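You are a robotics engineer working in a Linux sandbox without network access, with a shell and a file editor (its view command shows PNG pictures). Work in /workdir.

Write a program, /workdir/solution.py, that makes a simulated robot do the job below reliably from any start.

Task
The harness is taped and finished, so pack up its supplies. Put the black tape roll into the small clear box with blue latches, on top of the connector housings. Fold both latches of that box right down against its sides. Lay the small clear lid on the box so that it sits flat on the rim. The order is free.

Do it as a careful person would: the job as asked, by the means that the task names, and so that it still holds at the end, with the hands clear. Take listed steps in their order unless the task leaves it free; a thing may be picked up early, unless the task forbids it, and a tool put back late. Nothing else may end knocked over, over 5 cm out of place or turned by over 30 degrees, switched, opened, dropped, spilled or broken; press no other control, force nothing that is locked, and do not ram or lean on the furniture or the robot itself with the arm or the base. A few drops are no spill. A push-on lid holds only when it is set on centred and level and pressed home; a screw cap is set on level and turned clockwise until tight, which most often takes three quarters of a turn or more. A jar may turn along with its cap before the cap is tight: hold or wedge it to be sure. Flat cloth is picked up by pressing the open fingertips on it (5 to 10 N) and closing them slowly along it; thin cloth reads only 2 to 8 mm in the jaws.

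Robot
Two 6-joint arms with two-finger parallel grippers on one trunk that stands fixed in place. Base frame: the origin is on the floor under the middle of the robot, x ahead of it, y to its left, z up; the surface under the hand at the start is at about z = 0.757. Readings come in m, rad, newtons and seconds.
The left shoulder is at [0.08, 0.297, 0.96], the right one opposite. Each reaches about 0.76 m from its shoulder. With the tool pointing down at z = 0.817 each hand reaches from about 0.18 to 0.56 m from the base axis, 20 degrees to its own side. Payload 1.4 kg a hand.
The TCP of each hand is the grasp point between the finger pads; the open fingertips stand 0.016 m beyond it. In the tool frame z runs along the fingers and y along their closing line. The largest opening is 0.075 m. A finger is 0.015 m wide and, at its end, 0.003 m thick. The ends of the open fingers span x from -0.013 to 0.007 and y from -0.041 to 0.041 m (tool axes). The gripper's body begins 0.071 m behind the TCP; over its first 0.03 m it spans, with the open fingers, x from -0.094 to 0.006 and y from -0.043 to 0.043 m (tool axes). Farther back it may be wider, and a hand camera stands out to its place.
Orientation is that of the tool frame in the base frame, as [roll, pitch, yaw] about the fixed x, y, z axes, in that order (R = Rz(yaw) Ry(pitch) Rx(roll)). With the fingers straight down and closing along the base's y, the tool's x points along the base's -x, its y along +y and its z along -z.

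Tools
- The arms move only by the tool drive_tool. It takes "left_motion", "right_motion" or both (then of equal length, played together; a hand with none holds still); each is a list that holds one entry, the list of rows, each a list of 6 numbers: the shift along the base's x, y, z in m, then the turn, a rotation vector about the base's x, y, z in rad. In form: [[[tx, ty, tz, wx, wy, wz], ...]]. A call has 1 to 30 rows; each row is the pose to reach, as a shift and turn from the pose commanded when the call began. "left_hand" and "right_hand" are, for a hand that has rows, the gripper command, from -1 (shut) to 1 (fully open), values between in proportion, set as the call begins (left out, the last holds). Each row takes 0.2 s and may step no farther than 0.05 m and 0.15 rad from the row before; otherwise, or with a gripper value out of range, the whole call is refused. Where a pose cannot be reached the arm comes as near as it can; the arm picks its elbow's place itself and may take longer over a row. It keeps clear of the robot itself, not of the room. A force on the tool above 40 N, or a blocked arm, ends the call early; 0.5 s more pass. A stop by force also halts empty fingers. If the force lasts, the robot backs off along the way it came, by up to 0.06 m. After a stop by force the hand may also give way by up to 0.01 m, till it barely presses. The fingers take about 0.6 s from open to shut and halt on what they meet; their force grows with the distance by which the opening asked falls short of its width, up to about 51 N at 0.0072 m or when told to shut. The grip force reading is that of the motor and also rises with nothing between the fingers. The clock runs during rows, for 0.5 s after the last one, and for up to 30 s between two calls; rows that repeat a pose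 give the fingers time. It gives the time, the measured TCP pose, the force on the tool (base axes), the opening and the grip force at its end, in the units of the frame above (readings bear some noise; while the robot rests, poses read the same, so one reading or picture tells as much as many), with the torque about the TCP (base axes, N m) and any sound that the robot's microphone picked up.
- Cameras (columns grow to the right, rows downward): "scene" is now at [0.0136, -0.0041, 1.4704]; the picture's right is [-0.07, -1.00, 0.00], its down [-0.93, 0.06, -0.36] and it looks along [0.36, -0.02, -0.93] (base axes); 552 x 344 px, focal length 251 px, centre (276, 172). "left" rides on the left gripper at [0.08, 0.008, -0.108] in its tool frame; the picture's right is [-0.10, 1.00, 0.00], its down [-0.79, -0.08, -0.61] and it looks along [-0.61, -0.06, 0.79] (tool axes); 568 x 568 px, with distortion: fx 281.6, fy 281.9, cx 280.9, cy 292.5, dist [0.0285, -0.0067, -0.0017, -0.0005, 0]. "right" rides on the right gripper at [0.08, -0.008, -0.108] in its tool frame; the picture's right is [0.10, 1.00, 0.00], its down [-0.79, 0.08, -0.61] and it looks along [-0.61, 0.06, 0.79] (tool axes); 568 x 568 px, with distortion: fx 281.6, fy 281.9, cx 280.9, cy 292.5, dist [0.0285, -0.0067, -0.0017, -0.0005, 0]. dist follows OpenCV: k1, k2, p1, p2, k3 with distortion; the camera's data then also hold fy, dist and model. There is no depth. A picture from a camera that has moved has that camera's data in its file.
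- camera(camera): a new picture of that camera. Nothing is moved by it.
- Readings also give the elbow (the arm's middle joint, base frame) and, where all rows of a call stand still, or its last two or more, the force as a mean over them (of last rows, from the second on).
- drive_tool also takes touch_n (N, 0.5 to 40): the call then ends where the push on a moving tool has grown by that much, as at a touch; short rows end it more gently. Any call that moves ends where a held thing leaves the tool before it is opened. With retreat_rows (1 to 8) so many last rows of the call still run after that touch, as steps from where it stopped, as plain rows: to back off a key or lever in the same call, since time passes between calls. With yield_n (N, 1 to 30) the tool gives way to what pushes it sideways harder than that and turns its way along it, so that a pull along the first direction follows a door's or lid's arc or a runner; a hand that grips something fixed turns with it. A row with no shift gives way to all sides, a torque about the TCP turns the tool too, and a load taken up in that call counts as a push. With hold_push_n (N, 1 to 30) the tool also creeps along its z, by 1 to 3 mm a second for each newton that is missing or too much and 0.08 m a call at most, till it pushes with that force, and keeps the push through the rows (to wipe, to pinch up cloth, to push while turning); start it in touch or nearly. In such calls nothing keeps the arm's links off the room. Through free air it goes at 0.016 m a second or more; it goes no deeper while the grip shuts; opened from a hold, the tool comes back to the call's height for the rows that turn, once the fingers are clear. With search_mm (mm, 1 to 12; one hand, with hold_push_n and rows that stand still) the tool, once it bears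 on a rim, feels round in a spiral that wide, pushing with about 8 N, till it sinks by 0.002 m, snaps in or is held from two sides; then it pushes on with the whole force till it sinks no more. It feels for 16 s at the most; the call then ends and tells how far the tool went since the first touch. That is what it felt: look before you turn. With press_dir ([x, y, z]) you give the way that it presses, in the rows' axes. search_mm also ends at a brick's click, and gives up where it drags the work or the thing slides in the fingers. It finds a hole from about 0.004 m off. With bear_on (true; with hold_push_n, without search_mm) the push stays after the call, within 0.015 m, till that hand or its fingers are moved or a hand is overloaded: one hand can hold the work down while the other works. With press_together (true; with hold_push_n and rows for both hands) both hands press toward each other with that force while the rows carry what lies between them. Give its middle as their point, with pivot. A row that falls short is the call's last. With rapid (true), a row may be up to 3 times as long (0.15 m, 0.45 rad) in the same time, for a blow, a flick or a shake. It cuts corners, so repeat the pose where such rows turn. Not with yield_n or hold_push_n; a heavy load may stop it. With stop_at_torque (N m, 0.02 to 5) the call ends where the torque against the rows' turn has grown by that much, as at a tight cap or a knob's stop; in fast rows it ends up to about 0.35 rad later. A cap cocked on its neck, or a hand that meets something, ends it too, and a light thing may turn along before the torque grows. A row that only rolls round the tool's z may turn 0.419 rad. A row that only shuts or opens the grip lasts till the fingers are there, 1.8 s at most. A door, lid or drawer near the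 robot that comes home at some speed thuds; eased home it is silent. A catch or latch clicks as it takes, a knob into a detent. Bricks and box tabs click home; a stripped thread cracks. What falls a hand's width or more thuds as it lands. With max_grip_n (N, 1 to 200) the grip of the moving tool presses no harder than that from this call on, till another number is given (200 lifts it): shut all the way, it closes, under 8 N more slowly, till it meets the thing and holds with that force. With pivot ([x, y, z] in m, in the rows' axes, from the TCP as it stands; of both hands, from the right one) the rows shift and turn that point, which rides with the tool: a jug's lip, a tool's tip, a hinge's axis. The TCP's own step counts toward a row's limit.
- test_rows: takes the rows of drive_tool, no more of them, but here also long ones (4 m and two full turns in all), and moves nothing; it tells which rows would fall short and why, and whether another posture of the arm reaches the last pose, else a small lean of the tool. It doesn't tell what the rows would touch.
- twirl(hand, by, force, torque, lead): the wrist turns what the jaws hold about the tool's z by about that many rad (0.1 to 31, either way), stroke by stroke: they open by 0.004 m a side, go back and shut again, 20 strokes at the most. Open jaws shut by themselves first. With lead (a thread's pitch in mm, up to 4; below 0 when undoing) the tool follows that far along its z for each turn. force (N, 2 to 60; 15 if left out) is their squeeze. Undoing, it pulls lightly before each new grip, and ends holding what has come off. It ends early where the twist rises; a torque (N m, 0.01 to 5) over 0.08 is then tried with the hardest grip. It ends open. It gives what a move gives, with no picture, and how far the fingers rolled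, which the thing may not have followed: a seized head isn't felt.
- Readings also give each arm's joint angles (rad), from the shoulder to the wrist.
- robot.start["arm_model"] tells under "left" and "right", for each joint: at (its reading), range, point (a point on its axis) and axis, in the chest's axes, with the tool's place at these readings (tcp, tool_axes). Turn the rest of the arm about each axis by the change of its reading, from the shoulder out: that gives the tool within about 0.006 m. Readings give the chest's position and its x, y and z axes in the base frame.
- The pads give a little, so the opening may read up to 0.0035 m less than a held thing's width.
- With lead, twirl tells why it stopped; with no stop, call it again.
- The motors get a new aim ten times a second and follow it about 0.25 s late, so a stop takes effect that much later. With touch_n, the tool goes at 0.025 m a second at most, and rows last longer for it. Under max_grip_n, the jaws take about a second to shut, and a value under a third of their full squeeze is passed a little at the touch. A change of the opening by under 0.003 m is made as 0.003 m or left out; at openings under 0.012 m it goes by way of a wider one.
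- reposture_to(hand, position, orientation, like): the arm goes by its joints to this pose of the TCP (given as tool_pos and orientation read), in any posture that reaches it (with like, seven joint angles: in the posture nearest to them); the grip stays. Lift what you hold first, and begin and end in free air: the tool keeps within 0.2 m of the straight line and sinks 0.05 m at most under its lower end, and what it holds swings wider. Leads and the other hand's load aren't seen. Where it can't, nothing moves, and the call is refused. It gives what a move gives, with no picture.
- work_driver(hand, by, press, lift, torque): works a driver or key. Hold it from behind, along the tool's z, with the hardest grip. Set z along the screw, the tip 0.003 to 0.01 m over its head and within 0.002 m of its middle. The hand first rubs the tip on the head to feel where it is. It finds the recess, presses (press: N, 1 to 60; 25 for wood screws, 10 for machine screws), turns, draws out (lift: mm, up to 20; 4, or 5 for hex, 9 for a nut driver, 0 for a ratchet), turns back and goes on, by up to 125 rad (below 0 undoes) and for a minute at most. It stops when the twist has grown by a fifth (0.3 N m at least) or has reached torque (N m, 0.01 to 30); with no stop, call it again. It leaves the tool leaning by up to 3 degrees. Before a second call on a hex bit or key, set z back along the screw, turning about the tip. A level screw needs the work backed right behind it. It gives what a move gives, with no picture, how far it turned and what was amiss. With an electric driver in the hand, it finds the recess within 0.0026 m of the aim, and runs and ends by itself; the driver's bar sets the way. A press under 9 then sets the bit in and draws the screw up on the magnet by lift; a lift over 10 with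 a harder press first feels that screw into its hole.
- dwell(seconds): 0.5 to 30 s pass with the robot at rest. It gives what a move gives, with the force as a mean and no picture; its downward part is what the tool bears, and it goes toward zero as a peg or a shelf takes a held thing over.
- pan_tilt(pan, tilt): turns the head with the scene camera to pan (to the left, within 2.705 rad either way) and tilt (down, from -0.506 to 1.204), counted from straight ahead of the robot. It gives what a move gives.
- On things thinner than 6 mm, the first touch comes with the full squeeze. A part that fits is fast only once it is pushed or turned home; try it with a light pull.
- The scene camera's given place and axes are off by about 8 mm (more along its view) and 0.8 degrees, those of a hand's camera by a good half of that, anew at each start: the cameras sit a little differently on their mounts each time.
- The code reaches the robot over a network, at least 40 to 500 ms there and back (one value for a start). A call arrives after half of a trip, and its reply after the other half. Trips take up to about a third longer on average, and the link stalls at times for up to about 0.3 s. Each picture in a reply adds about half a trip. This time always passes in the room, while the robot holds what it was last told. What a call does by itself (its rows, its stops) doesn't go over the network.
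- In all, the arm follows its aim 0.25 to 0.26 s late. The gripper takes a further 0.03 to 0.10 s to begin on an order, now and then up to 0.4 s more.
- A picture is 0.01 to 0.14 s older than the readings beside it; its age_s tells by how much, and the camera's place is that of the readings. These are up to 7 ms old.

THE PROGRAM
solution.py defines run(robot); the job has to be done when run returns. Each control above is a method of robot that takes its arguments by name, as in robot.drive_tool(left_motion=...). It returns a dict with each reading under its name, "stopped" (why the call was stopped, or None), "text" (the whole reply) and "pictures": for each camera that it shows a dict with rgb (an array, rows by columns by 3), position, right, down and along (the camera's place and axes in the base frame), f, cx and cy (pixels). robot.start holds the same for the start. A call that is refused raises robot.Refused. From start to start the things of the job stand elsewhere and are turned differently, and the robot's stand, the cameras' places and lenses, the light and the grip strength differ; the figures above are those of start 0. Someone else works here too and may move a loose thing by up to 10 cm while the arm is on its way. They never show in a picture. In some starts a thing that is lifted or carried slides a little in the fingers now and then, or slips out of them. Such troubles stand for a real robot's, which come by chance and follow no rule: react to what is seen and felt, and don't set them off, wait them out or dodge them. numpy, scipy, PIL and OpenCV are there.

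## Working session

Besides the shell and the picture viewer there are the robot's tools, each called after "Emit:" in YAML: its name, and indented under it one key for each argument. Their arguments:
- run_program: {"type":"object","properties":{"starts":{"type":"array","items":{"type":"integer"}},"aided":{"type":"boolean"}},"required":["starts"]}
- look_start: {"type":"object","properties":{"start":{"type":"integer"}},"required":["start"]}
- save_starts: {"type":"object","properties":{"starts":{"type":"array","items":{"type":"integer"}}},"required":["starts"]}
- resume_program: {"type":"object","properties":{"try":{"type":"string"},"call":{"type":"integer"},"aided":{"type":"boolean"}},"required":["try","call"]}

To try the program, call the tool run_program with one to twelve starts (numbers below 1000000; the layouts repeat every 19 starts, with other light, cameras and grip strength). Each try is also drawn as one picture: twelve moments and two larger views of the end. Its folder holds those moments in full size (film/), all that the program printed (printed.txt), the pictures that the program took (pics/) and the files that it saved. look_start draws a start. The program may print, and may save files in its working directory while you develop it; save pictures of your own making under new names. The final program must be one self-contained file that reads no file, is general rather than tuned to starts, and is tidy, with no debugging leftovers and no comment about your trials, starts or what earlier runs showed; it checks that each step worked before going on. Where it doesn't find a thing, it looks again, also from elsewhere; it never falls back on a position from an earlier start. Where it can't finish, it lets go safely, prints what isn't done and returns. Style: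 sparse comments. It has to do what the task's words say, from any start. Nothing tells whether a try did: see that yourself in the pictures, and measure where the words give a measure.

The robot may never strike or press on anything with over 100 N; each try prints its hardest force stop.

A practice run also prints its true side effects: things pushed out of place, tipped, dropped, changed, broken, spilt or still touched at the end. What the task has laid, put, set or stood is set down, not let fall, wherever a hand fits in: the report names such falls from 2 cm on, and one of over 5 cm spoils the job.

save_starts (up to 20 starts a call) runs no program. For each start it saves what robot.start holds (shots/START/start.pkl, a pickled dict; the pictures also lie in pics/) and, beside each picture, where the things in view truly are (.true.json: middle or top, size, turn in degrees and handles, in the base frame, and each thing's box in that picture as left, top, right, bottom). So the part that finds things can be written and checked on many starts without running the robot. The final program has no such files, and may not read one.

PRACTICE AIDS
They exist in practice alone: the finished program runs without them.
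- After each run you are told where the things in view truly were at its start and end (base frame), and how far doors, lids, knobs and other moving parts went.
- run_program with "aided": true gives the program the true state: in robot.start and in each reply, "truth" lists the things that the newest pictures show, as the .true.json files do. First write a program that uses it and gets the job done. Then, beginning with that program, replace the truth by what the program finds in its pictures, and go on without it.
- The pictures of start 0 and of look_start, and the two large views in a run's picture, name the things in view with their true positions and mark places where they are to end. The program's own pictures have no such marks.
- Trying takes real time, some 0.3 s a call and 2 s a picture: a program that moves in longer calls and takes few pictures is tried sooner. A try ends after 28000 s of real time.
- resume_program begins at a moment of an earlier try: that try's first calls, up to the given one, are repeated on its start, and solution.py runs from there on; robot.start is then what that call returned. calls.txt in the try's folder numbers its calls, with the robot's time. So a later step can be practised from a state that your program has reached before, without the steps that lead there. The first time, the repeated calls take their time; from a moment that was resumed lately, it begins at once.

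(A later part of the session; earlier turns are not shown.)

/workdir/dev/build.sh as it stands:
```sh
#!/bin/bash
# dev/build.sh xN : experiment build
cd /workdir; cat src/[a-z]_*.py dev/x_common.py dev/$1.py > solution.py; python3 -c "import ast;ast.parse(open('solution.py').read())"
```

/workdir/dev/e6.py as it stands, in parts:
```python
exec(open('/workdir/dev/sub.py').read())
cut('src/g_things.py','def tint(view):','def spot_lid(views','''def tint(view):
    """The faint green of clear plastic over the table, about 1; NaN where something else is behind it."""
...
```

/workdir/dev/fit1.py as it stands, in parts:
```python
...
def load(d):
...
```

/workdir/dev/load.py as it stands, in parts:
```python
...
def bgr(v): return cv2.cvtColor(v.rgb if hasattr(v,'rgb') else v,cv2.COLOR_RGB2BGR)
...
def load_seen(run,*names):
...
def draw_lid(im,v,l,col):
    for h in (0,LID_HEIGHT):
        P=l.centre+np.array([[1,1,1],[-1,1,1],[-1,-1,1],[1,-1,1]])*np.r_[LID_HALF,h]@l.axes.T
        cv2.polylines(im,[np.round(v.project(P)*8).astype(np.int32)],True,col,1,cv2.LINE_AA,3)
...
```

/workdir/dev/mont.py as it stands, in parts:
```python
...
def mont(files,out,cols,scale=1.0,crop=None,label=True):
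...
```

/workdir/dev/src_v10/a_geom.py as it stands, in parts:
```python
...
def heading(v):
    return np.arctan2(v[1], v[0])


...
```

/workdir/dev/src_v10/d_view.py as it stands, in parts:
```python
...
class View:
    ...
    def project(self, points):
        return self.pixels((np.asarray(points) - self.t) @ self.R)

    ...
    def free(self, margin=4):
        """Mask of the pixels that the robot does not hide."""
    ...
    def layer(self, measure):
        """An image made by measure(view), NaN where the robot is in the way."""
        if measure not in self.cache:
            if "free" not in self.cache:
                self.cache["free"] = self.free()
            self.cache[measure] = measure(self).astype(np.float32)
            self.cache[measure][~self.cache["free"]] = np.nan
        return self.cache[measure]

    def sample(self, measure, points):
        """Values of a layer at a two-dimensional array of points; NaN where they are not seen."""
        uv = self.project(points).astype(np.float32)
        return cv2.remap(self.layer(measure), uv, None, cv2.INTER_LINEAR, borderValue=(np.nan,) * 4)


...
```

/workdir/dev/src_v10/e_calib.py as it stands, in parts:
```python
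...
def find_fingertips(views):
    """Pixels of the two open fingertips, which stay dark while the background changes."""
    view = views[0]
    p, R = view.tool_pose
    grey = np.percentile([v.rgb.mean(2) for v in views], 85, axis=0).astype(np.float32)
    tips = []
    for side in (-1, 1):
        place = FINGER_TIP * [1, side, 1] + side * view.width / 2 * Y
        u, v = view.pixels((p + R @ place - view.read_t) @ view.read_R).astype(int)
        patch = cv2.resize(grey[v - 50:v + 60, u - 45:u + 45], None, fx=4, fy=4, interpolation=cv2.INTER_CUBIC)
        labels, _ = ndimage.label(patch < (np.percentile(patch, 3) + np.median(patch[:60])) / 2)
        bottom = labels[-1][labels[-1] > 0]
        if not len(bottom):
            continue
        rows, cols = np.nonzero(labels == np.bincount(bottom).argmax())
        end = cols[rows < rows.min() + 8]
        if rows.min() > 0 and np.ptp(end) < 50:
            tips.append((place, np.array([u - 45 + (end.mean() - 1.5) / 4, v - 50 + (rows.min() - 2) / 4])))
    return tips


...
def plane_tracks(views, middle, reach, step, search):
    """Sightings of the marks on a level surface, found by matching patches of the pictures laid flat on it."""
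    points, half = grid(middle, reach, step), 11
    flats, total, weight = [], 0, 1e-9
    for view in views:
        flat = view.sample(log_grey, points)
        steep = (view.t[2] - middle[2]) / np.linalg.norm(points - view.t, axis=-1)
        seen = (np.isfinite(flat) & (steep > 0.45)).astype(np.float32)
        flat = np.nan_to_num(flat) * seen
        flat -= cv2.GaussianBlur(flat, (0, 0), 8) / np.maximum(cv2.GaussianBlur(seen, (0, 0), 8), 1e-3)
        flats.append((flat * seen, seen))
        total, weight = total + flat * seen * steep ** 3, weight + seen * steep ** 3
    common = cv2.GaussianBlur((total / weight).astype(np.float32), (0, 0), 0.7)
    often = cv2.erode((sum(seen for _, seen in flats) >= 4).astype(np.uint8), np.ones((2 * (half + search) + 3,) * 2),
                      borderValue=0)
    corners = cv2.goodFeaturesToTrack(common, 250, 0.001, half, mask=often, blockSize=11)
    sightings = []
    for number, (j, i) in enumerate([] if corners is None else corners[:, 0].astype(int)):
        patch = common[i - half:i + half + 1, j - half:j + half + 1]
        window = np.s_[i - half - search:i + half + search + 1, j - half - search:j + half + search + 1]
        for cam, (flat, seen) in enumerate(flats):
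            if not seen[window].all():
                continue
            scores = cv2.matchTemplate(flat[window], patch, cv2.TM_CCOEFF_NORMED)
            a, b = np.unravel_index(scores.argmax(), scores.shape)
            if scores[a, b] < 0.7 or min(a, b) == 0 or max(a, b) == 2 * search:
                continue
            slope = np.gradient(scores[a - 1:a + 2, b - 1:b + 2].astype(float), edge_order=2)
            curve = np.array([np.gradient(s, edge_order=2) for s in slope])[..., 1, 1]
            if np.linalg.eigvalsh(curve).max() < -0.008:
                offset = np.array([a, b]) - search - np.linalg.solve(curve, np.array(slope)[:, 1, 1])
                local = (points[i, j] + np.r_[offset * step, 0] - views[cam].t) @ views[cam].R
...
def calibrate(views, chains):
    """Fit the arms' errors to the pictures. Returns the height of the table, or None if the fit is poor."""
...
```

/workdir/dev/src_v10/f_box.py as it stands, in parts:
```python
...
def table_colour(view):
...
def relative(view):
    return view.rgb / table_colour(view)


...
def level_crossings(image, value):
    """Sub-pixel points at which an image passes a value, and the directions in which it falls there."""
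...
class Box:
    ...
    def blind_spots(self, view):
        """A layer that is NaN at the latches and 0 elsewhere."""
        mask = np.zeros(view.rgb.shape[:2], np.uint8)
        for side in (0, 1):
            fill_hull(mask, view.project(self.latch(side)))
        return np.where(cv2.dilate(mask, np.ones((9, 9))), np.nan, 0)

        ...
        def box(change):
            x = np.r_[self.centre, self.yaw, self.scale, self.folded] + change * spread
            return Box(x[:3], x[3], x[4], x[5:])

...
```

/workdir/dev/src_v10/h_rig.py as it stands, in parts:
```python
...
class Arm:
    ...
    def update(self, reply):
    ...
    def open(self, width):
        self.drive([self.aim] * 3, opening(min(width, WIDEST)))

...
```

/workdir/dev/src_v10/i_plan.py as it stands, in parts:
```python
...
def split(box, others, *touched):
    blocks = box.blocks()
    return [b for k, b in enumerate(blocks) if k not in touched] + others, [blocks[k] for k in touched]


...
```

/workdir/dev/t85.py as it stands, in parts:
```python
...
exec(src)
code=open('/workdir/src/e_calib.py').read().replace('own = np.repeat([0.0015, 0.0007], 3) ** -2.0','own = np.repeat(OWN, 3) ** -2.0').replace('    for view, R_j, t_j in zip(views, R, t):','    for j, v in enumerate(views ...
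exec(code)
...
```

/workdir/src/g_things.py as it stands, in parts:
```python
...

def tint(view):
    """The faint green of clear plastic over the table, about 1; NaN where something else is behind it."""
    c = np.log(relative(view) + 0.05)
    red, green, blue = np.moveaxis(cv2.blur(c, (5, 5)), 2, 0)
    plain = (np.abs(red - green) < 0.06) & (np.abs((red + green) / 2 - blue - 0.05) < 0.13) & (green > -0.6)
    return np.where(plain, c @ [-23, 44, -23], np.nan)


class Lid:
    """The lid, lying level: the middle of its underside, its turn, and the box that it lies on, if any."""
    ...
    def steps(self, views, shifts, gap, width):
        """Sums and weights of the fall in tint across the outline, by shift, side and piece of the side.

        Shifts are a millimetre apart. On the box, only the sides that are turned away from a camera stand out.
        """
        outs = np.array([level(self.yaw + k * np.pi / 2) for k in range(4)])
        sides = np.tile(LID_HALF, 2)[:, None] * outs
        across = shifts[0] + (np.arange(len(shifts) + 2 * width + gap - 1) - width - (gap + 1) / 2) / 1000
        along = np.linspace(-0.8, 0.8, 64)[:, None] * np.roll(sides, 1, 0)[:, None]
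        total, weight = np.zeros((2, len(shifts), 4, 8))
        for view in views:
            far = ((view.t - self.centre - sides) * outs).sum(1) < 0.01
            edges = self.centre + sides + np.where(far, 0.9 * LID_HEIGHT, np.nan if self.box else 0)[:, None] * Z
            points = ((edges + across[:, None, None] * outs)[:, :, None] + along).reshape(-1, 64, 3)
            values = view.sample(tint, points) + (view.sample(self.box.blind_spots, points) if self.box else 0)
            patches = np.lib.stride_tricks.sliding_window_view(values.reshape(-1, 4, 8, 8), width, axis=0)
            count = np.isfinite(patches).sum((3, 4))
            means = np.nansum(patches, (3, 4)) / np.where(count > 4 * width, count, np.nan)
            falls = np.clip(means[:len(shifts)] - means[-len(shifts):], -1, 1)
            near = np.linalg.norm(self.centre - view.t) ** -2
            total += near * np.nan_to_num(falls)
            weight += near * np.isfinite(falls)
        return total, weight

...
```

```bash
cd /workdir && cat src/f_box.py
```

```text
# ---------------------------------------------------------------- finding the box

BOX_HALF = np.array([0.0575, 0.075])  # across the latches and along them, at the rim
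BOX_HEIGHT, BOX_WALL, BOX_DRAFT, HOUSINGS = 0.055, 0.0025, 0.085, 0.014
HINGE_OUT, HINGE_UP, LATCH_HALF = 0.064, 0.049, 0.0418
LATCH_SECTION = np.array([[3, -1.5], [-1.5, -1.5], [-8, 24], [-7.5, 25.5], [1.6, 24.5]]) / 1000  # upright: out, up
BLUE = (0.045, 0.14)


def table_colour(view):
    if "white" not in view.cache:
        free = view.free()
        uv = np.round(view.project(grid(WORK_AREA, 0.3, 0.008))).reshape(-1, 2).astype(int)
        u, v = uv[((uv >= 0) & (uv < free.shape[::-1])).all(1)].T
        colours = view.rgb[v, u][free[v, u]].astype(float)
        colours = colours[(colours[:, 1] < 1.25 * colours[:, [0, 2]].min(1)) & (colours[:, 2] < 1.7 * colours[:, 0])]
        colours = colours if len(colours) > 20 else np.full((1, 3), 140.0)
        view.cache["white"] = np.median(colours[colours.sum(1) >= np.percentile(colours.sum(1), 40)], axis=0)
    return view.cache["white"]


def relative(view):
    return view.rgb / table_colour(view)


def blueness(view):
    c = cv2.GaussianBlur(relative(view), (0, 0), 0.7)
    return np.clip((c[..., 2] - c[..., :2].max(-1)) / np.maximum(c[..., 2] + 0.1, 0.7), 0, 0.4)


def level_crossings(image, value):
    """Sub-pixel points at which an image passes a value, and the directions in which it falls there."""
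    slope = np.nan_to_num(np.dstack(np.gradient(cv2.blur(image, (3, 3)))[::-1]))
    found = []
    for a, b, step in ((image[:-1], image[1:], [0, 1]), (image[:, :-1], image[:, 1:], [1, 0])):
        rows, cols = np.nonzero((a - value) * (b - value) < 0)
        share = (value - a[rows, cols]) / (b[rows, cols] - a[rows, cols])
        found.append(np.c_[np.c_[cols, rows] + share[:, None] * step, -unit(slope[rows, cols] + 1e-9)])
    return np.hsplit(np.concatenate(found)[::2], 2)


def outside_hull(view, corners, xy, outward):
    """Distance in pixels from edge points to that part of a convex body's outline which faces as they do."""
    local = (corners - view.t) @ view.R
    flat = local[:, :2] / np.maximum(local[:, 2:], 0.02)
    hull = flat[cv2.convexHull(flat.astype(np.float32), returnPoints=False).ravel()]
    edges = np.roll(hull, -1, 0) - hull
    normals = unit(np.c_[edges[:, 1], -edges[:, 0]])
    beyond = (xy @ normals.T - (hull * normals).sum(1)) * view.f[0]
    return (beyond - 30 * (outward @ normals.T < 0)).max(1)


def best_match(pattern, step, turns):
    """Score, offset from the middle and turn at which every image of pattern(x, y) fits its kernel best."""
    flat = grid(np.zeros(3), 0.11, step)
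    best = (-np.inf,)
    for turn in turns:
        local = flat @ rot(turn * Z)
        scores = np.min([cv2.filter2D(image.astype(np.float32), -1, kernel.astype(np.float32),
                                      borderType=cv2.BORDER_CONSTANT)
                         for image, kernel in pattern(local[..., 0], local[..., 1])], axis=0)
        cell = np.unravel_index(scores.argmax(), scores.shape)
        best = max(best, (scores[cell], *((np.array(cell) - len(scores) // 2) * step), turn))
    return best[0], np.array([best[1], best[2], 0]), best[3]


def versus(inside, outside):
    return inside / inside.sum() - outside / outside.sum()


class Box:
    """The box: the middle of its foot, its turn and size, and how far each latch is folded from upright."""

    def __init__(self, centre, yaw, scale=1.0, folded=(0.0, 0.0)):
        self.centre, self.yaw, self.scale, self.folded = centre, yaw, scale, np.array(folded, float)

    def out(self, side):
        return level(self.yaw + side * np.pi)

    def rim(self):
        return self.centre + self.scale * BOX_HEIGHT * Z

    def hinge(self, side):
        return self.centre + self.scale * (HINGE_OUT * self.out(side) + HINGE_UP * Z)

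    def latch(self, side):
        out = self.out(side)
        along = np.cross(Z, out)
        section = LATCH_SECTION @ [out, Z] @ rot(self.folded[side] * along).T
        return self.hinge(side) + self.scale * np.r_[section + LATCH_HALF * along, section - LATCH_HALF * along]

    def wall(self, k):
        """Middle, axes and half sizes of a wall: 0 and 2 bear the latches, 1 and 3 are the short ones."""
        out = level(self.yaw + k * np.pi / 2)
        along = np.cross(Z, out)
        axes = rot(BOX_DRAFT * along) @ np.c_[out, along, Z]
        top = self.centre + self.scale * ((BOX_HALF[k % 2] - BOX_WALL / 2) * out + BOX_HEIGHT * Z)
        half = self.scale * np.array([BOX_WALL / 2, BOX_HALF[1 - k % 2], BOX_HEIGHT / 2])
        return top - half[2] * axes[:, 2], axes, half

    def latch_block(self, side):
        out = self.out(side)
        along = np.cross(Z, out)
        axes = rot(self.folded[side] * along) @ np.c_[out, along, Z]
        return block(self.hinge(side) + axes @ [-0.003, 0, 0.012], axes, [0.005, LATCH_HALF, 0.0135])

    def obstacle(self):
        return block(self.centre, rot(self.yaw * Z), self.scale * np.r_[BOX_HALF + [0.008, 0], BOX_HEIGHT])

    def blocks(self):
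        """The four walls, the two latches and the housings."""
        housings = block(self.centre, rot(self.yaw * Z), np.r_[BOX_HALF - 0.005, HOUSINGS])
        return [block(*self.wall(k)) for k in range(4)] + [self.latch_block(0), self.latch_block(1), housings]

    def blind_spots(self, view):
        """A layer that is NaN at the latches and 0 elsewhere."""
        mask = np.zeros(view.rgb.shape[:2], np.uint8)
        for side in (0, 1):
            fill_hull(mask, view.project(self.latch(side)))
        return np.where(cv2.dilate(mask, np.ones((9, 9))), np.nan, 0)

    def covered(self, view, side, margin=0):
        """Blueness of the pixels inside a latch's outline."""
        blue = view.layer(blueness)
        mask = np.zeros(blue.shape, np.uint8)
        fill_hull(mask, view.project(self.latch(side)))
        values = blue[cv2.dilate(mask, np.ones((2 * margin + 1,) * 2)) > 0]
        return values[np.isfinite(values)]

    def edge_level(self, view, side):
        """Blueness at a latch's edge, which is lower where it is seen through clear plastic."""
        return np.clip(0.45 * np.percentile(np.r_[0, self.covered(view, side, 10)], 85), *BLUE)

    def agreement(self, views, bare=False):
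        """For each latch, its blue pixels and the share of blue inside its outline less that round it.

        Unless the box is known to be bare, a latch behind its wall may be hidden by the lid.
        """
        counts = np.zeros((4, 2))
        for view, side in itertools.product(views, (0, 1)):
            edge = self.edge_level(view, side)
            inside, near, far = (self.covered(view, side, margin) > edge for margin in (0, 3, 8))
            behind_wall = self.folded[side] > 1.8 and (view.t - self.hinge(side)) @ self.out(side) < -0.015
            expected = inside.sum() if behind_wall and not bare else len(inside)
            counts[:, side] += inside.sum(), expected, far.sum() - near.sum(), len(far) - len(near)
        return counts[0], (counts[0] + 100) / (counts[1] + 100) - counts[2] / (counts[3] + 200)

    def fits(self, views, bare=False):
        blue, share = self.agreement(views, bare)
        return blue.sum() > 300 and share.min() > 0.38 and share.mean() > 0.55

    def with_fold(self, side, fold):
        return Box(self.centre, self.yaw, self.scale, np.where(np.arange(2) == side, fold, self.folded))

    def scores(self, views):
        """For each latch, how much blue it accounts for."""
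        return np.prod(self.agreement(views, bare=True), axis=0)

    def refolded(self, views):
        """The box with each latch at the fold that scores best."""
        folds = np.r_[[self.folded], np.linspace([0, 0], np.pi, 9)]
        scores = np.array([Box(self.centre, self.yaw, self.scale, folded).scores(views) for folded in folds])
        scores[0] += 200
        return Box(self.centre, self.yaw, self.scale, folds[scores.argmax(0), [0, 1]])

    def refined(self, views, spread, gates=(30, 12, 5, 3)):
        """The box fitted to the blue outlines. spread: how far x, y, z, turn, size and the two folds may be off."""
        def box(change):
            x = np.r_[self.centre, self.yaw, self.scale, self.folded] + change * spread
            return Box(x[:3], x[3], x[4], x[5:])

        def misses(change, outlines):
            latches = [box(change).latch(side) for side in (0, 1)]
            return [outside_hull(view, latches[side], *np.hsplit(points, 2)) for view, side, points in outlines]

        change, outlines = np.zeros(len(spread)), []
        for view, side in itertools.product(views, (0, 1)):
            uv, outward = level_crossings(view.layer(blueness), self.edge_level(view, side))
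            if len(uv):
                outlines.append((view, side, np.c_[view.normalised(uv), outward]))
        for gate in gates:
            near = [(view, side, points[np.abs(miss) < gate])
                    for (view, side, points), miss in zip(outlines, misses(change, outlines))]
            near = [outline for outline in near if len(outline[2]) > 8]

            def residuals(change):
                miss = np.concatenate([np.zeros(0)] + misses(change, near)) / (gate / 5)
                return np.r_[0.3 * miss / (1 + miss ** 2) ** 0.25, change]

            change = optimize.least_squares(residuals, change, bounds=(-7, 7), max_nfev=10).x
        return box(change)


def spot_box(views, table, folded=(0.0, 0.0), sides=(0, 1)):
    """Rough place of the box by the latches on the given sides, or None."""
    middle = np.r_[WORK_AREA[:2], table]
    places = [Box(np.zeros(3), 0, 1, folded).latch(side).mean(0) for side in sides]
    blues = [blend(views, blueness, grid(middle + place[2] * Z, 0.36, 0.003))[0] for place in places]

    def latches(x, y):
        for place, blue in zip(places, blues):
            bar = (np.abs(x - place[0]) < 0.005) & (np.abs(y) < 0.04)
            yield blue, versus(bar, (np.abs(x - place[0]) < 0.045) & (np.abs(y) < 0.065) & ~bar)

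    score, offset, yaw = best_match(latches, 0.003, np.arange(0, np.pi * (1 + (np.ptp(folded) > 0.3)), 0.06))
    return Box(middle + offset, yaw, 1, folded) if score > 0.06 else None


def find_box(views, table, expected, bare):
    """The box where it is expected or else wherever it stands; or None. If it is bare, its latches are seen anew."""
    def guesses():
        if expected:
            yield expected
            yield spot_box(views, table, expected.folded)
        if bare:
            for folded in (0, 0), (np.pi, np.pi), (0, np.pi), (0, 1.3), (1.3, np.pi):
                yield spot_box(views, table, folded)
        else:
            for side in (0, 1):
                yield spot_box(views, table, expected.folded, [side])

    found, spread = [], [0.007, 0.007, 0.0003, 0.07, 0 if expected else 0.008, 0.05 * bare, 0.05 * bare]
    for box in filter(None, guesses()):
        for _ in range(4):
            guess = box = Box(np.r_[box.centre[:2], table], box.yaw, expected.scale if expected else 1, box.folded)
            for gates in (30, 12), (30, 12, 5, 3):
                box = (box.refolded(views) if bare else box).refined(views, spread, gates)
            if np.linalg.norm(box.centre - guess.centre) < 0.01:
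                break
        if box.fits(views):
            found.append(box)
            if box.agreement(views, bare)[1].min() > 0.75:
                break
    box = max(found, default=None, key=lambda box: box.scores(views).sum())
    if box and expected and np.cos(box.yaw - expected.yaw) < 0:
        return Box(box.centre, box.yaw + np.pi, box.scale, box.folded[::-1])
    return box
```

```bash
cd /workdir && python3 - <<'E'
def sub(p,a,b):
    s=open(p).read(); assert s.count(a)==1,(p,a); open(p,'w').write(s.replace(a,b))
sub('src/d_view.py','''        """An image made by measure(view), NaN where the robot is in the way."""
        if measure not in self.cache:
            if "free" not in self.cache:
                self.cache["free"] = self.free()
            self.cache[measure] = measure(self).astype(np.float32)
            self.cache[measure][~self.cache["free"]] = np.nan
        return self.cache[measure]
''','''        """An image made by measure(view), NaN where the robot is in the way. Only the latest is kept."""
        if self.cache.get("measure") != measure:
            if "free" not in self.cache:
                self.cache["free"] = self.free()
            layer = np.where(self.cache["free"], measure(self), np.nan).astype(np.float32)
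            self.cache.update(measure=measure, layer=layer)
        return self.cache["layer"]
''')
sub('src/d_view.py','''        uv = self.project(points).astype(np.float32)
''','''        parts = np.array_split(points, 1 + points.size // 100_000)
        uv = np.concatenate([self.project(part).astype(np.float32) for part in parts])
''')
sub('src/f_box.py','''    def blind_spots(self, view):
        """A layer that is NaN at the latches and 0 elsewhere."""
''','''    def tint_off_latches(self, view):
''')
sub('src/f_box.py','''np.ones((9, 9))), np.nan, 0)''','''np.ones((9, 9))), np.nan, tint(view))''')
T='''def tint(view):
    """The faint green of clear plastic over the table, about 1; NaN where something else is behind it."""
    c = np.log(relative(view) + 0.05)
    red, green, blue = np.moveaxis(cv2.blur(c, (5, 5)), 2, 0)
    plain = (np.abs(red - green) < 0.06) & (np.abs((red + green) / 2 - blue - 0.05) < 0.13) & (green > -0.6)
    return np.where(plain, c @ [-23, 44, -23], np.nan)


'''
sub('src/g_things.py',T,'')
sub('src/f_box.py','def level_crossings(',T+'def level_crossings(')
sub('src/g_things.py','''view.sample(tint, points) + (view.sample(self.box.blind_spots, points) if self.box else 0)''','''view.sample(self.box.tint_off_latches if self.box else tint, points)''')
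sub('src/e_calib.py','''flats.append((flat * seen, seen))''','''flats.append(((flat * seen).astype(np.float16), seen > 0))''')
sub('src/e_calib.py','''cv2.matchTemplate(flat[window], patch,''','''cv2.matchTemplate(flat[window].astype(np.float32), patch,''')
E
grep -n "surveyed" src/*.py dev/x_common.py; python3 dev/t101.py
```

```text
src/e_calib.py:220:    """Height of the lowest crowded layer among the surveyed points of the work area."""
src/j_job.py:18:        self.surveyed, self.lost, self.flat, self.false_alarms = [], True, np.zeros(2, bool), 0
src/j_job.py:80:        self.table, self.surveyed = table, views
src/j_job.py:115:        self.tester = self.tester or find_tester(self.surveyed, self.table, tape + [self.box.obstacle()])
src/j_job.py:126:        views = self.look_again() if self.surveyed else self.survey()
dev/x_common.py:57:    job.survey = lambda: setattr(job, 'surveyed', job.views) or job.views
dev/x_common.py:141:    job.surveyed = [None]; job.nobs = 10
start {'VmHWM': 10, 'VmRSS': 10, 'RssAnon': 3}
import {'VmHWM': 99, 'VmRSS': 99, 'RssAnon': 51}
loaded {'VmHWM': 121, 'VmRSS': 121, 'RssAnon': 72}
features {'VmHWM': 210, 'VmRSS': 147, 'RssAnon': 92}
calibrate 0.7535 18.5 {'VmHWM': 317, 'VmRSS': 317, 'RssAnon': 254}
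box [576.6 -30.3 752.1] 22.7 {'VmHWM': 319, 'VmRSS': 319, 'RssAnon': 254}
tape [ 585.8 -212.8  768.7] 0.319 24.5 {'VmHWM': 319, 'VmRSS': 319, 'RssAnon': 254}
tester {'VmHWM': 319, 'VmRSS': 319, 'RssAnon': 254}
lid [ 338.2 -171.2  753.5] 26.1 {'VmHWM': 319, 'VmRSS': 319, 'RssAnon': 254}
['free', 'measure', 'layer', 'white']
```

```bash
cd /workdir && cat > dev/t102.py <<'E'
exec(open('/workdir/dev/t101.py').read().split("t=time.time()")[0])
import tracemalloc;tracemalloc.start()
for name in ('find_fingertips','link_tracks','adjust','plane_tracks','table_height'):
    def w(f,name):
        def g(*a):
            tracemalloc.reset_peak();r=f(*a);mem(name+' %s'%(np.array(tracemalloc.get_traced_memory())>>20));return r
        return g
    globals()[name]=w(globals()[name],name)
print(calibrate(V,chains))
E
python3 dev/t102.py
```

```text
start {'VmHWM': 10, 'VmRSS': 10, 'RssAnon': 3}
import {'VmHWM': 99, 'VmRSS': 99, 'RssAnon': 51}
loaded {'VmHWM': 121, 'VmRSS': 121, 'RssAnon': 72}
find_fingertips [  0 101] {'VmHWM': 222, 'VmRSS': 127, 'RssAnon': 75}
find_fingertips [  0 123] {'VmHWM': 247, 'VmRSS': 173, 'RssAnon': 121}
link_tracks [11 19] {'VmHWM': 211, 'VmRSS': 161, 'RssAnon': 102}
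adjust [0 3] {'VmHWM': 162, 'VmRSS': 162, 'RssAnon': 102}
table_height [0 0] {'VmHWM': 162, 'VmRSS': 162, 'RssAnon': 102}
plane_tracks [ 42 140] {'VmHWM': 298, 'VmRSS': 298, 'RssAnon': 234}
adjust [42 45] {'VmHWM': 298, 'VmRSS': 298, 'RssAnon': 234}
table_height [42 42] {'VmHWM': 298, 'VmRSS': 298, 'RssAnon': 234}
plane_tracks [ 42 140] {'VmHWM': 302, 'VmRSS': 302, 'RssAnon': 238}
adjust [42 45] {'VmHWM': 302, 'VmRSS': 302, 'RssAnon': 238}
table_height [42 42] {'VmHWM': 302, 'VmRSS': 302, 'RssAnon': 238}
0.7535000000000001
```

```bash
cd /workdir && python3 - <<'E'
def sub(p,a,b):
    s=open(p).read(); assert s.count(a)==1,(p,a); open(p,'w').write(s.replace(a,b))
p='src/e_calib.py'
sub(p,"np.percentile([v.rgb.mean(2) for v in views], 85, axis=0).astype(np.float32)","np.percentile([v.rgb.mean(2, np.float32) for v in views], 85, axis=0).astype(np.float32)")
sub(p,'''        flat = view.sample(log_grey, points)
''','''        flat = view.sample(log_grey, points)
        view.cache.clear()
''')
sub(p,"flats.append(((flat * seen).astype(np.float16), seen > 0))","flats.append(np.where(seen, flat, np.nan).astype(np.float16))")
sub(p,'''    often = cv2.erode((sum(seen for _, seen in flats) >= 4).astype(np.uint8), np.ones((2 * (half + search) + 3,) * 2),
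                      borderValue=0)
''','''    often = (sum(np.isfinite(flat) for flat in flats) >= 4).astype(np.uint8)
    often = cv2.erode(often, np.ones((2 * (half + search) + 3,) * 2), borderValue=0)
''')
sub(p,'''        for cam, (flat, seen) in enumerate(flats):
            if not seen[window].all():
''','''        for cam, flat in enumerate(flats):
            if np.isnan(flat[window]).any():
''')
E
python3 dev/t101.py
```

```text
start {'VmHWM': 10, 'VmRSS': 10, 'RssAnon': 3}
import {'VmHWM': 99, 'VmRSS': 99, 'RssAnon': 51}
loaded {'VmHWM': 121, 'VmRSS': 121, 'RssAnon': 72}
features {'VmHWM': 209, 'VmRSS': 147, 'RssAnon': 92}
calibrate 0.7535 17.9 {'VmHWM': 242, 'VmRSS': 151, 'RssAnon': 88}
box [576.6 -30.2 752.1] 22.1 {'VmHWM': 211, 'VmRSS': 211, 'RssAnon': 147}
tape [ 585.8 -212.8  768.7] 0.319 23.9 {'VmHWM': 222, 'VmRSS': 222, 'RssAnon': 157}
tester {'VmHWM': 222, 'VmRSS': 222, 'RssAnon': 157}
lid [ 338.2 -171.2  753.5] 25.4 {'VmHWM': 222, 'VmRSS': 222, 'RssAnon': 157}
['free', 'white', 'measure', 'layer']
```

```bash
cd /workdir && rm -rf runs/068_*/obs0_seen.pkl.bak; bash dev/build.sh x12
```

```text
(no output)
```

Emit:
run_program:
  starts: [403,406,407,408,409,410]
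  aided: true

```text
start 403: the program ran to its end; ended at 931 s after 469 calls; force stops 0; side effects: none; picture: runs/069_start403/film.png
truly, at the start (base frame, m): left latch of the small parts box middle [0.481, 0.146, 0.829], turned to 180.0 degrees (shut 0.0, open 180.0); right latch of the small parts box middle [0.533, 0.031, 0.829], turned to 180.0 degrees (shut 0.0, open 180.0); insulating tape middle [0.54, -0.1, 0.775], turned -14.0 degrees; small parts box middle [0.507, 0.088, 0.793], turned -65.0 degrees; small box lid middle [0.396, -0.247, 0.775], turned 168.0 degrees; small box rim top [0.507, 0.088, 0.82], turned -65.0 degrees; connector housing middle [0.478, 0.042, 0.774], turned -137.0 degrees; connector housing middle [0.465, 0.069, 0.774], turned -159.0 degrees; connector housing middle [0.452, 0.097, 0.774], turned -65.0 degrees; connector housing middle [0.506, 0.054, 0.774], turned 33.0 degrees; connector housing middle [0.493, 0.082, 0.774], turned -46.0 degrees; connector housing middle [0.48, 0.11, 0.774], turned -177.0 degrees; connector housing middle [0.533, 0.067, 0.774], turned 44.0 degrees; connector housing middle [0.521, 0.095, 0.774], turned -66.0 degrees; connector housing middle [0.508, 0.122, 0.774], turned 93.0 degrees; connector housing middle [0.561, 0.08, 0.774], turned -89.0 degrees
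truly, at the end (base frame, m): left latch of the small parts box middle [0.482, 0.145, 0.8], turned to -0.0 degrees (shut 0.0, open 180.0); right latch of the small parts box middle [0.539, 0.028, 0.8], turned to -0.0 degrees (shut 0.0, open 180.0); insulating tape middle [0.508, 0.089, 0.788], turned -44.0 degrees; small parts box middle [0.51, 0.087, 0.793], turned -64.0 degrees; small box lid middle [0.509, 0.085, 0.83], turned -64.0 degrees; small box rim top [0.51, 0.087, 0.82], turned -64.0 degrees
truly, parts that move: left latch of the small parts box turns from 0 (shut) to 180 (open) degrees: 180 at the start, -0 to 180 on the way, -0 at the end; right latch of the small parts box turns from 0 (shut) to 180 (open) degrees: 180 at the start, -0 to 180 on the way, -0 at the end; tester power switch turns from -22 (shut) to 22 (open) degrees: -22 at the start, -22 to -22 on the way, -22 at the end; test button slides from 0 (shut) to 4 (open) mm: -0 at the start, -0 to -0 on the way, -0 at the end
['the lid is not where it was seen.', 'the lid is not where it was seen.', 'the lid was not found.', 'the lid was not found.'] []  lid 1 -2 z 65 yaw 0 tilt 0

start 406: the program ran to its end; ended at 709 s after 373 calls; force stops 0; side effects: none; picture: runs/069_start406/film.png
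truly, at the start (base frame, m): left latch of the small parts box middle [0.632, -0.07, 0.819], turned to 180.0 degrees (shut 0.0, open 180.0); right latch of the small parts box middle [0.531, 0.005, 0.819], turned to 180.0 degrees (shut 0.0, open 180.0); insulating tape middle [0.591, -0.216, 0.764], turned 13.0 degrees; small parts box middle [0.582, -0.033, 0.783], turned 143.0 degrees; small box lid middle [0.342, -0.174, 0.765], turned 113.0 degrees; small box rim top [0.582, -0.033, 0.81], turned 143.0 degrees; grey lead terminal farther from the olive bench middle [0.516, -0.263, 0.757], turned 160.0 degrees; connector housing middle [0.53, -0.051, 0.764], turned 120.0 degrees; connector housing middle [0.554, -0.069, 0.764], turned -148.0 degrees; connector housing middle [0.548, -0.027, 0.764], turned -108.0 degrees; connector housing middle [0.579, -0.088, 0.764], turned -103.0 degrees; connector housing middle [0.566, -0.002, 0.764], turned -118.0 degrees; connector housing middle [0.572, -0.045, 0.764], turned 143.0 degrees; connector housing middle [0.585, 0.022, 0.764], turned 71.0 degrees; 6-way harness connector middle [0.588, 0.121, 0.76], turned -140.0 degrees; connector housing middle [0.597, -0.063, 0.764], turned -59.0 degrees
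truly, at the end (base frame, m): left latch of the small parts box middle [0.634, -0.064, 0.79], turned to -0.0 degrees (shut 0.0, open 180.0); right latch of the small parts box middle [0.527, 0.009, 0.79], turned to -0.0 degrees (shut 0.0, open 180.0); insulating tape middle [0.581, -0.028, 0.778], turned 42.0 degrees; small parts box middle [0.581, -0.027, 0.783], turned 146.0 degrees; small box lid middle [0.581, -0.027, 0.82], turned 146.0 degrees; small box rim top [0.581, -0.027, 0.81], turned 146.0 degrees
truly, parts that move: left latch of the small parts box turns from 0 (shut) to 180 (open) degrees: 180 at the start, -0 to 180 on the way, -0 at the end; right latch of the small parts box turns from 0 (shut) to 180 (open) degrees: 180 at the start, -0 to 180 on the way, -0 at the end; tester power switch turns from -22 (shut) to 22 (open) degrees: -22 at the start, -22 to -22 on the way, -22 at the end; test button slides from 0 (shut) to 4 (open) mm: -0 at the start, -0 to -0 on the way, -0 at the end
["a pose is out of the right arm's reach."] []  lid 0 0 z 65 yaw 0 tilt 0

start 407: the program ran to its end; ended at 784 s after 399 calls; force stops 0; side effects: none; picture: runs/069_start407/film.png
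truly, at the start (base frame, m): left latch of the small parts box middle [0.626, 0.016, 0.815], turned to 180.0 degrees (shut 0.0, open 180.0); right latch of the small parts box middle [0.509, 0.061, 0.815], turned to 180.0 degrees (shut 0.0, open 180.0); insulating tape middle [0.502, -0.226, 0.76], turned 122.0 degrees; small parts box middle [0.567, 0.039, 0.779], turned 159.0 degrees; small box lid middle [0.378, -0.139, 0.761], turned -53.0 degrees; small box rim top [0.567, 0.039, 0.806], turned 159.0 degrees; connector housing middle [0.533, 0.036, 0.76], turned -92.0 degrees; connector housing middle [0.544, 0.064, 0.76], turned -103.0 degrees; connector housing middle [0.522, 0.007, 0.76], turned 136.0 degrees; connector housing middle [0.555, 0.092, 0.76], turned 87.0 degrees; grey lead terminal farther from the olive bench middle [0.57, -0.205, 0.753], turned 170.0 degrees; 6-way harness connector middle [0.573, 0.184, 0.756], turned -130.0 degrees; small black harness plug middle [0.549, 0.267, 0.754], turned 135.0 degrees; connector housing middle [0.551, -0.004, 0.76], turned -132.0 degrees; connector housing middle [0.573, 0.053, 0.76], turned 178.0 degrees; connector housing middle [0.562, 0.024, 0.76], turned 158.0 degrees
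truly, at the end (base frame, m): left latch of the small parts box middle [0.628, 0.015, 0.786], turned to -0.0 degrees (shut 0.0, open 180.0); right latch of the small parts box middle [0.508, 0.063, 0.786], turned to -0.0 degrees (shut 0.0, open 180.0); insulating tape middle [0.564, 0.038, 0.774], turned 92.0 degrees; small parts box middle [0.568, 0.039, 0.779], turned 158.0 degrees; small box lid middle [0.567, 0.039, 0.816], turned -22.0 degrees; small box rim top [0.568, 0.039, 0.806], turned 158.0 degrees
truly, parts that move: left latch of the small parts box turns from 0 (shut) to 180 (open) degrees: 180 at the start, -0 to 180 on the way, -0 at the end; right latch of the small parts box turns from 0 (shut) to 180 (open) degrees: 180 at the start, -0 to 180 on the way, -0 at the end; tester power switch turns from -22 (shut) to 22 (open) degrees: -22 at the start, -22 to -22 on the way, -22 at the end; test button slides from 0 (shut) to 4 (open) mm: -0 at the start, -0 to -0 on the way, -0 at the end
['the lid is not where it was seen.'] []  lid 1 0 z 65 yaw 0 tilt 0

start 408: the program ran to its end; ended at 553 s after 304 calls; force stops 0; side effects: none; picture: runs/069_start408/film.png
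truly, at the start (base frame, m): left latch of the small parts box middle [0.529, 0.062, 0.821], turned to 180.0 degrees (shut 0.0, open 180.0); right latch of the small parts box middle [0.481, -0.054, 0.821], turned to 180.0 degrees (shut 0.0, open 180.0); insulating tape middle [0.581, -0.181, 0.768], turned 152.0 degrees; small parts box middle [0.505, 0.004, 0.785], turned -113.0 degrees; small box lid middle [0.362, -0.182, 0.767], turned -137.0 degrees; small box rim top [0.505, 0.004, 0.812], turned -113.0 degrees; connector housing middle [0.475, 0.05, 0.766], turned -112.0 degrees; connector housing middle [0.463, 0.022, 0.766], turned 154.0 degrees; connector housing middle [0.451, -0.007, 0.766], turned 176.0 degrees; connector housing middle [0.503, 0.038, 0.766], turned 136.0 degrees; connector housing middle [0.491, 0.01, 0.766], turned -94.0 degrees; connector housing middle [0.479, -0.018, 0.766], turned -14.0 degrees; connector housing middle [0.531, 0.026, 0.766], turned 46.0 degrees; connector housing middle [0.519, -0.002, 0.766], turned -113.0 degrees; connector housing middle [0.508, -0.03, 0.766], turned -4.0 degrees; grey lead terminal farther from the olive bench middle [0.542, -0.237, 0.759], turned 166.0 degrees
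truly, at the end (base frame, m): left latch of the small parts box middle [0.533, 0.059, 0.792], turned to -0.0 degrees (shut 0.0, open 180.0); right latch of the small parts box middle [0.481, -0.06, 0.792], turned to -0.0 degrees (shut 0.0, open 180.0); insulating tape middle [0.507, 0.0, 0.781], turned 152.0 degrees; small parts box middle [0.507, -0.001, 0.785], turned -113.0 degrees; small box lid middle [0.506, -0.001, 0.822], turned -113.0 degrees; small box rim top [0.507, -0.001, 0.812], turned -113.0 degrees
truly, parts that move: left latch of the small parts box turns from 0 (shut) to 180 (open) degrees: 180 at the start, -0 to 180 on the way, -0 at the end; right latch of the small parts box turns from 0 (shut) to 180 (open) degrees: 180 at the start, -0 to 180 on the way, -0 at the end; tester power switch turns from -22 (shut) to 22 (open) degrees: -22 at the start, -22 to -22 on the way, -22 at the end; test button slides from 0 (shut) to 4 (open) mm: -0 at the start, -0 to -0 on the way, -0 at the end
[] []  lid 0 -1 z 65 yaw 0 tilt 0

start 409: the program ran to its end; ended at 616 s after 322 calls; force stops 0; side effects: none; picture: runs/069_start409/film.png
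truly, at the start (base frame, m): left latch of the small parts box middle [0.472, 0.183, 0.82], turned to 180.0 degrees (shut 0.0, open 180.0); right latch of the small parts box middle [0.423, 0.067, 0.82], turned to 180.0 degrees (shut 0.0, open 180.0); insulating tape middle [0.626, 0.014, 0.766], turned 121.0 degrees; small parts box middle [0.448, 0.125, 0.784], turned -113.0 degrees; small box lid middle [0.346, -0.06, 0.766], turned 24.0 degrees; small box rim top [0.448, 0.125, 0.811], turned -113.0 degrees; connector housing middle [0.418, 0.171, 0.765], turned -112.0 degrees; connector housing middle [0.406, 0.142, 0.765], turned 154.0 degrees; connector housing middle [0.394, 0.114, 0.765], turned 175.0 degrees; connector housing middle [0.446, 0.159, 0.765], turned 136.0 degrees; connector housing middle [0.434, 0.131, 0.765], turned -94.0 degrees; connector housing middle [0.422, 0.102, 0.765], turned -14.0 degrees; connector housing middle [0.474, 0.147, 0.765], turned 45.0 degrees; connector housing middle [0.462, 0.119, 0.765], turned -113.0 degrees; connector housing middle [0.45, 0.091, 0.765], turned -4.0 degrees; connector housing middle [0.502, 0.135, 0.765], turned 1.0 degrees
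truly, at the end (base frame, m): left latch of the small parts box middle [0.477, 0.185, 0.791], turned to -0.0 degrees (shut 0.0, open 180.0); right latch of the small parts box middle [0.419, 0.068, 0.791], turned to -0.0 degrees (shut 0.0, open 180.0); insulating tape middle [0.448, 0.127, 0.779], turned 151.0 degrees; small parts box middle [0.448, 0.127, 0.784], turned -116.0 degrees; small box lid middle [0.446, 0.126, 0.821], turned 64.0 degrees; small box rim top [0.448, 0.127, 0.811], turned -116.0 degrees
truly, parts that move: left latch of the small parts box turns from 0 (shut) to 180 (open) degrees: 180 at the start, -0 to 180 on the way, -0 at the end; right latch of the small parts box turns from 0 (shut) to 180 (open) degrees: 180 at the start, -0 to 180 on the way, -0 at the end; tester power switch turns from -22 (shut) to 22 (open) degrees: -22 at the start, -22 to -22 on the way, -22 at the end; test button slides from 0 (shut) to 4 (open) mm: -0 at the start, -0 to -0 on the way, -0 at the end
[] []  lid 2 -1 z 65 yaw 0 tilt 0

start 410: the program ran to its end; ended at 839 s after 407 calls; force stops 0; side effects: none; picture: runs/069_start410/film.png
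truly, at the start (base frame, m): left latch of the small parts box middle [0.505, 0.084, 0.832], turned to 180.0 degrees (shut 0.0, open 180.0); right latch of the small parts box middle [0.386, 0.042, 0.832], turned to 180.0 degrees (shut 0.0, open 180.0); insulating tape middle [0.552, -0.168, 0.779], turned -31.0 degrees; small parts box middle [0.446, 0.063, 0.796], turned -161.0 degrees; small box lid middle [0.421, -0.237, 0.778], turned 43.0 degrees; small box rim top [0.446, 0.063, 0.823], turned -161.0 degrees; connector housing middle [0.432, 0.01, 0.777], turned 176.0 degrees; connector housing middle [0.422, 0.039, 0.777], turned -52.0 degrees; connector housing middle [0.412, 0.067, 0.777], turned -62.0 degrees; connector housing middle [0.461, 0.02, 0.777], turned -92.0 degrees; connector housing middle [0.402, 0.096, 0.777], turned 127.0 degrees; connector housing middle [0.451, 0.049, 0.777], turned -161.0 degrees; connector housing middle [0.441, 0.077, 0.777], turned -142.0 degrees; connector housing middle [0.49, 0.03, 0.777], turned -47.0 degrees; connector housing middle [0.431, 0.106, 0.777], turned 106.0 degrees; connector housing middle [0.48, 0.059, 0.777], turned -3.0 degrees
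truly, at the end (base frame, m): left latch of the small parts box middle [0.51, 0.082, 0.803], turned to -0.0 degrees (shut 0.0, open 180.0); right latch of the small parts box middle [0.388, 0.037, 0.803], turned to -0.0 degrees (shut 0.0, open 180.0); insulating tape middle [0.449, 0.058, 0.792], turned -16.0 degrees; small parts box middle [0.449, 0.06, 0.796], turned -159.0 degrees; small box lid middle [0.448, 0.058, 0.833], turned 21.0 degrees; small box rim top [0.449, 0.06, 0.823], turned -159.0 degrees
truly, parts that move: left latch of the small parts box turns from 0 (shut) to 180 (open) degrees: 180 at the start, -0 to 180 on the way, -0 at the end; right latch of the small parts box turns from 0 (shut) to 180 (open) degrees: 180 at the start, -0 to 180 on the way, -0 at the end; tester power switch turns from -22 (shut) to 22 (open) degrees: -22 at the start, -22 to -22 on the way, -22 at the end; test button slides from 0 (shut) to 4 (open) mm: -0 at the start, -0 to -0 on the way, -0 at the end
['the box is not as it was expected.', 'the lid is not where it was seen.'] []  lid 2 2 z 65 yaw 0 tilt 0
```

```bash
cd /workdir; grep -E "^(obs|  tape|lid|Setback|grasped)" runs/069_start403/log.txt | cut -c1-220; echo; grep -B6 -A3 Setback runs/069_start406/log.txt | cut -c1-260; echo; grep -B4 -A2 "Setback: the box" runs/069_start410/log.txt | cut -c1-260
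```

```text
obs0 27 err 0 0 -0.4 folds -0 -2 true 0 0 agree [0.91 0.9 ] box 507 88 -65
  tape [-0.  1.  7.] 0.19 lid [  1.   2. -10.] -0.1 0.37 0.66 | true tape 184 -50 z 10 yaw 51 tilt 0  lid 257 -242 z 10 yaw 53 tilt 0
obs1 8 err 0 -1 0.3 folds 175 178 true 180 180 agree [0.89 0.97] box 510 87 -64
  tape [0. 1. 6.] 0.24 lid [  0.   1. -10.] -0.1 0.32 0.81 | true tape 181 -55 z 10 yaw 50 tilt 0  lid 250 -249 z 10 yaw 52 tilt 0
grasped  l tipz 4.7 tape 180 -55 z 10 yaw 50 tilt 0 w 57.4 F [-5.  4.  2.] | box [0.51, 0.087] -64.0 tilt 0
obs2 8 err 0 -1 0.1 folds 176 178 true 180 180 agree [0.94 0.96] box 510 87 -64
  tape [0. 0. 9.] 0.22 lid [  0.   1. -10.] -3.0 0.21 0.42 | true tape -3 -1 z 23 yaw 20 tilt 0  lid 250 -249 z 10 yaw 52 tilt 0
lid 0.0 (array([  0.,   1., -10.]), -3.0) (array([  0.,   1., -10.]), -3.0)
Setback: the lid is not where it was seen.
obs3 8 err 0 -0 0.1 folds 180 180 true 180 180 agree [0.99 0.92] box 510 87 -64
  tape [0. 1. 9.] 0.22 lid [  0.   1. -10.] -0.1 0.43 0.80 | true tape -3 -1 z 23 yaw 20 tilt 0  lid 250 -249 z 10 yaw 52 tilt 0
lid 0.01 (array([ 12.,   8., -10.]), -3.1) (array([  0.,   1., -10.]), -0.1)
Setback: the lid is not where it was seen.
obs4 8 err 1 -0 0.1 folds 180 180 true 180 180 agree [0.98 0.92] box 510 87 -64
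  tape [1. 1. 9.] 0.20 lid None | true tape -3 -1 z 23 yaw 20 tilt 0  lid 250 -249 z 10 yaw 52 tilt 0
Setback: the lid was not found.
obs5 12 err -0 -1 -0.0 folds 180 180 true 180 180 agree [0.97 0.89] box 510 87 -64
  tape [0. 1. 7.] 0.13 lid None | true tape -3 -1 z 23 yaw 20 tilt 0  lid 250 -249 z 10 yaw 52 tilt 0
Setback: the lid was not found.
obs6 12 err 0 -0 0.0 folds 180 180 true 180 180 agree [0.93 0.93] box 510 87 -64
  tape [0. 1. 7.] 0.16 lid [  2.   2. -10.] 1.0 0.45 0.92 | true tape -3 -1 z 23 yaw 20 tilt 0  lid 250 -249 z 10 yaw 52 tilt 0
lid 1.09 (array([ -2.,  -4., -10.]), 1.9) (array([  2.,   2., -10.]), 1.0)
grasped  l tipz 15.9  lid 250 -248 z 11 yaw 53 tilt 0 w 5.1 F [ 3. -4.  0.] | box [0.51, 0.087] -64.0 tilt 0
obs7 8 err 0 0 -0.0 folds 180 180 true 180 180 agree [0.96 0.87] box 510 87 -64
  tape [1. 1. 7.] 0.05 lid [ -4.  12. -10.] 0.6 0.16 0.33 | true tape -3 -1 z 23 yaw 20 tilt 0  lid 1 -2 z 65 yaw 0 tilt 0
obs8 8 err -0 -0 0.0 folds 180 180 true 180 180 agree [0.93 0.9 ] box 510 87 -64
  tape [-0.  1.  8.] 0.06 lid [ 0.  0. -9.] 0.0 0.24 0.38 | true tape -3 -1 z 23 yaw 20 tilt 0  lid 1 -2 z 65 yaw 0 tilt 0

eased 64 1.7; chk err -1 5 0.3 folds 152 -5 true 145 0 agree [0.86 0.66] box 581 -32 144
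bite     r tip 0 -8 folds [168.   0.] w 17.1 F [4. 0. 2.] | box [0.576, -0.026] 142.0 tilt 4
flat     r tip -1 -11 folds [180.   0.] w 11.9 F [3. 1. 0.] | box [0.579, -0.027] 143.0 tilt 0
chk err 0 1 0.3 folds 180 -5 true 180 0 agree [0.81 0.73] box 580 -27 143
chk err 2 1 1.3 folds 180 -5 true 180 0 agree [0.95 0.94] box 580 -27 143
took l w 2.8; held l w 2.8; chk err 3 4 0.6 folds 179 -4 true 180 0 agree [0.79 0.51] box 580 -26 144
pinched r w 8.4; tilted r w 8.4; Setback: a pose is out of the right arm's reach.
eased 85 1.9; obs1 8 err -0 0 0.2 folds 179 82 true 180 52 agree [0.91 0.92] box 580 -27 145
  tape [ 1. -0.  7.] 0.22 lid [ 1. -1. -9.] 0.4 0.55 0.99 | true tape -117 149 z 9 yaw 48 tilt 0  lid 111 257 z 10 yaw -32 tilt 0
SNAPSHOT obs1 after 197 calls

took r w 2.6; held r w 2.6; chk err 1 1 -0.3 folds -1 179 true 0 180 agree [0.68 0.83] box 444 59 -159
pinched l w 8.4; tilted l w 8.4; chk err 2 5 -0.5 folds 52 179 true 50 180 agree [0.65 0.69] box 444 59 -159
chk err 3 -2 0.5 folds 52 179 true 50 180 agree [0.86 0.84] box 444 59 -159
2 a 49 o 23; 2 a 83 o 23; 2 a 114 o 21; 2 a 180 o 13; chk err -1 -4 -1.0 folds 143 178 true 50 180 agree [0.33 0.83] box 444 59 -159
Setback: the box is not as it was expected.
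eased 46 1.5; obs1 8 err 0 -0 -0.4 folds 48 180 true 50 180 agree [0.95 0.96] box 443 59 -159
  tape [-1. -0.  8.] 0.27 lid [ -1.   0. -11.] -0.0 0.52 0.89 | true tape -20 251 z 11 yaw -52 tilt 2  lid 127 268 z 10 yaw 22 tilt 0
```

```bash
cd /workdir && cat > dev/t103.py <<'E'
exec(open('/workdir/dev/load.py').read())
np.set_printoptions(precision=2)
run=sys.argv[1];a=[];b=[]
for n in map(int,sys.argv[2:]):
    for label,v,T,O,D in load_seen(run,'obs%d'%n):
        if label=='lid':
            l=Lid(O['lid'].centre,heading(O['lid'].axes[:,0]))
            im=bgr(v).copy();a.append(im)
            t=v.layer(tint);g=cv2.cvtColor(np.clip(np.nan_to_num(t)*80+100,0,255).astype(np.uint8),cv2.COLOR_GRAY2BGR);g[np.isnan(t)]=(0,0,120);draw_lid(g,v,l,(0,255,0));b.append(g)
            (tot,),(w,)=l.steps([v],[0],5,8);print(tot/w,table_colour(v))
mont(a+b,'dev/a.png',len(a))
E
python3 dev/t103.py 069_start403 3 4 7 2>&1 | grep -v Warn
```

```text
  (tot,),(w,)=l.steps([v],[0],5,8);print(tot/w,table_colour(v))
[[nan nan nan nan nan nan nan nan]
 [nan nan nan nan nan nan nan nan]
 [nan nan nan nan nan nan nan nan]
 [nan nan nan nan nan nan nan nan]] [240. 252. 255.]
[[  nan   nan   nan   nan   nan   nan   nan   nan]
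 [  nan   nan   nan   nan   nan   nan   nan   nan]
 [-0.35   nan   nan   nan   nan   nan   nan   nan]
 [  nan   nan   nan -0.02 -0.14  0.19  0.5   0.12]] [253. 255. 255.]
[[-1.    0.11  0.99  1.    1.    1.    1.    1.  ]
 [-0.17 -0.21 -0.19 -1.   -1.   -1.     nan   nan]
 [  nan -0.31 -0.34 -0.46 -0.72 -0.6  -0.49 -0.39]
 [ 0.97  1.    1.    1.    1.    0.99  1.     nan]] [208.  207.  238.5]
```

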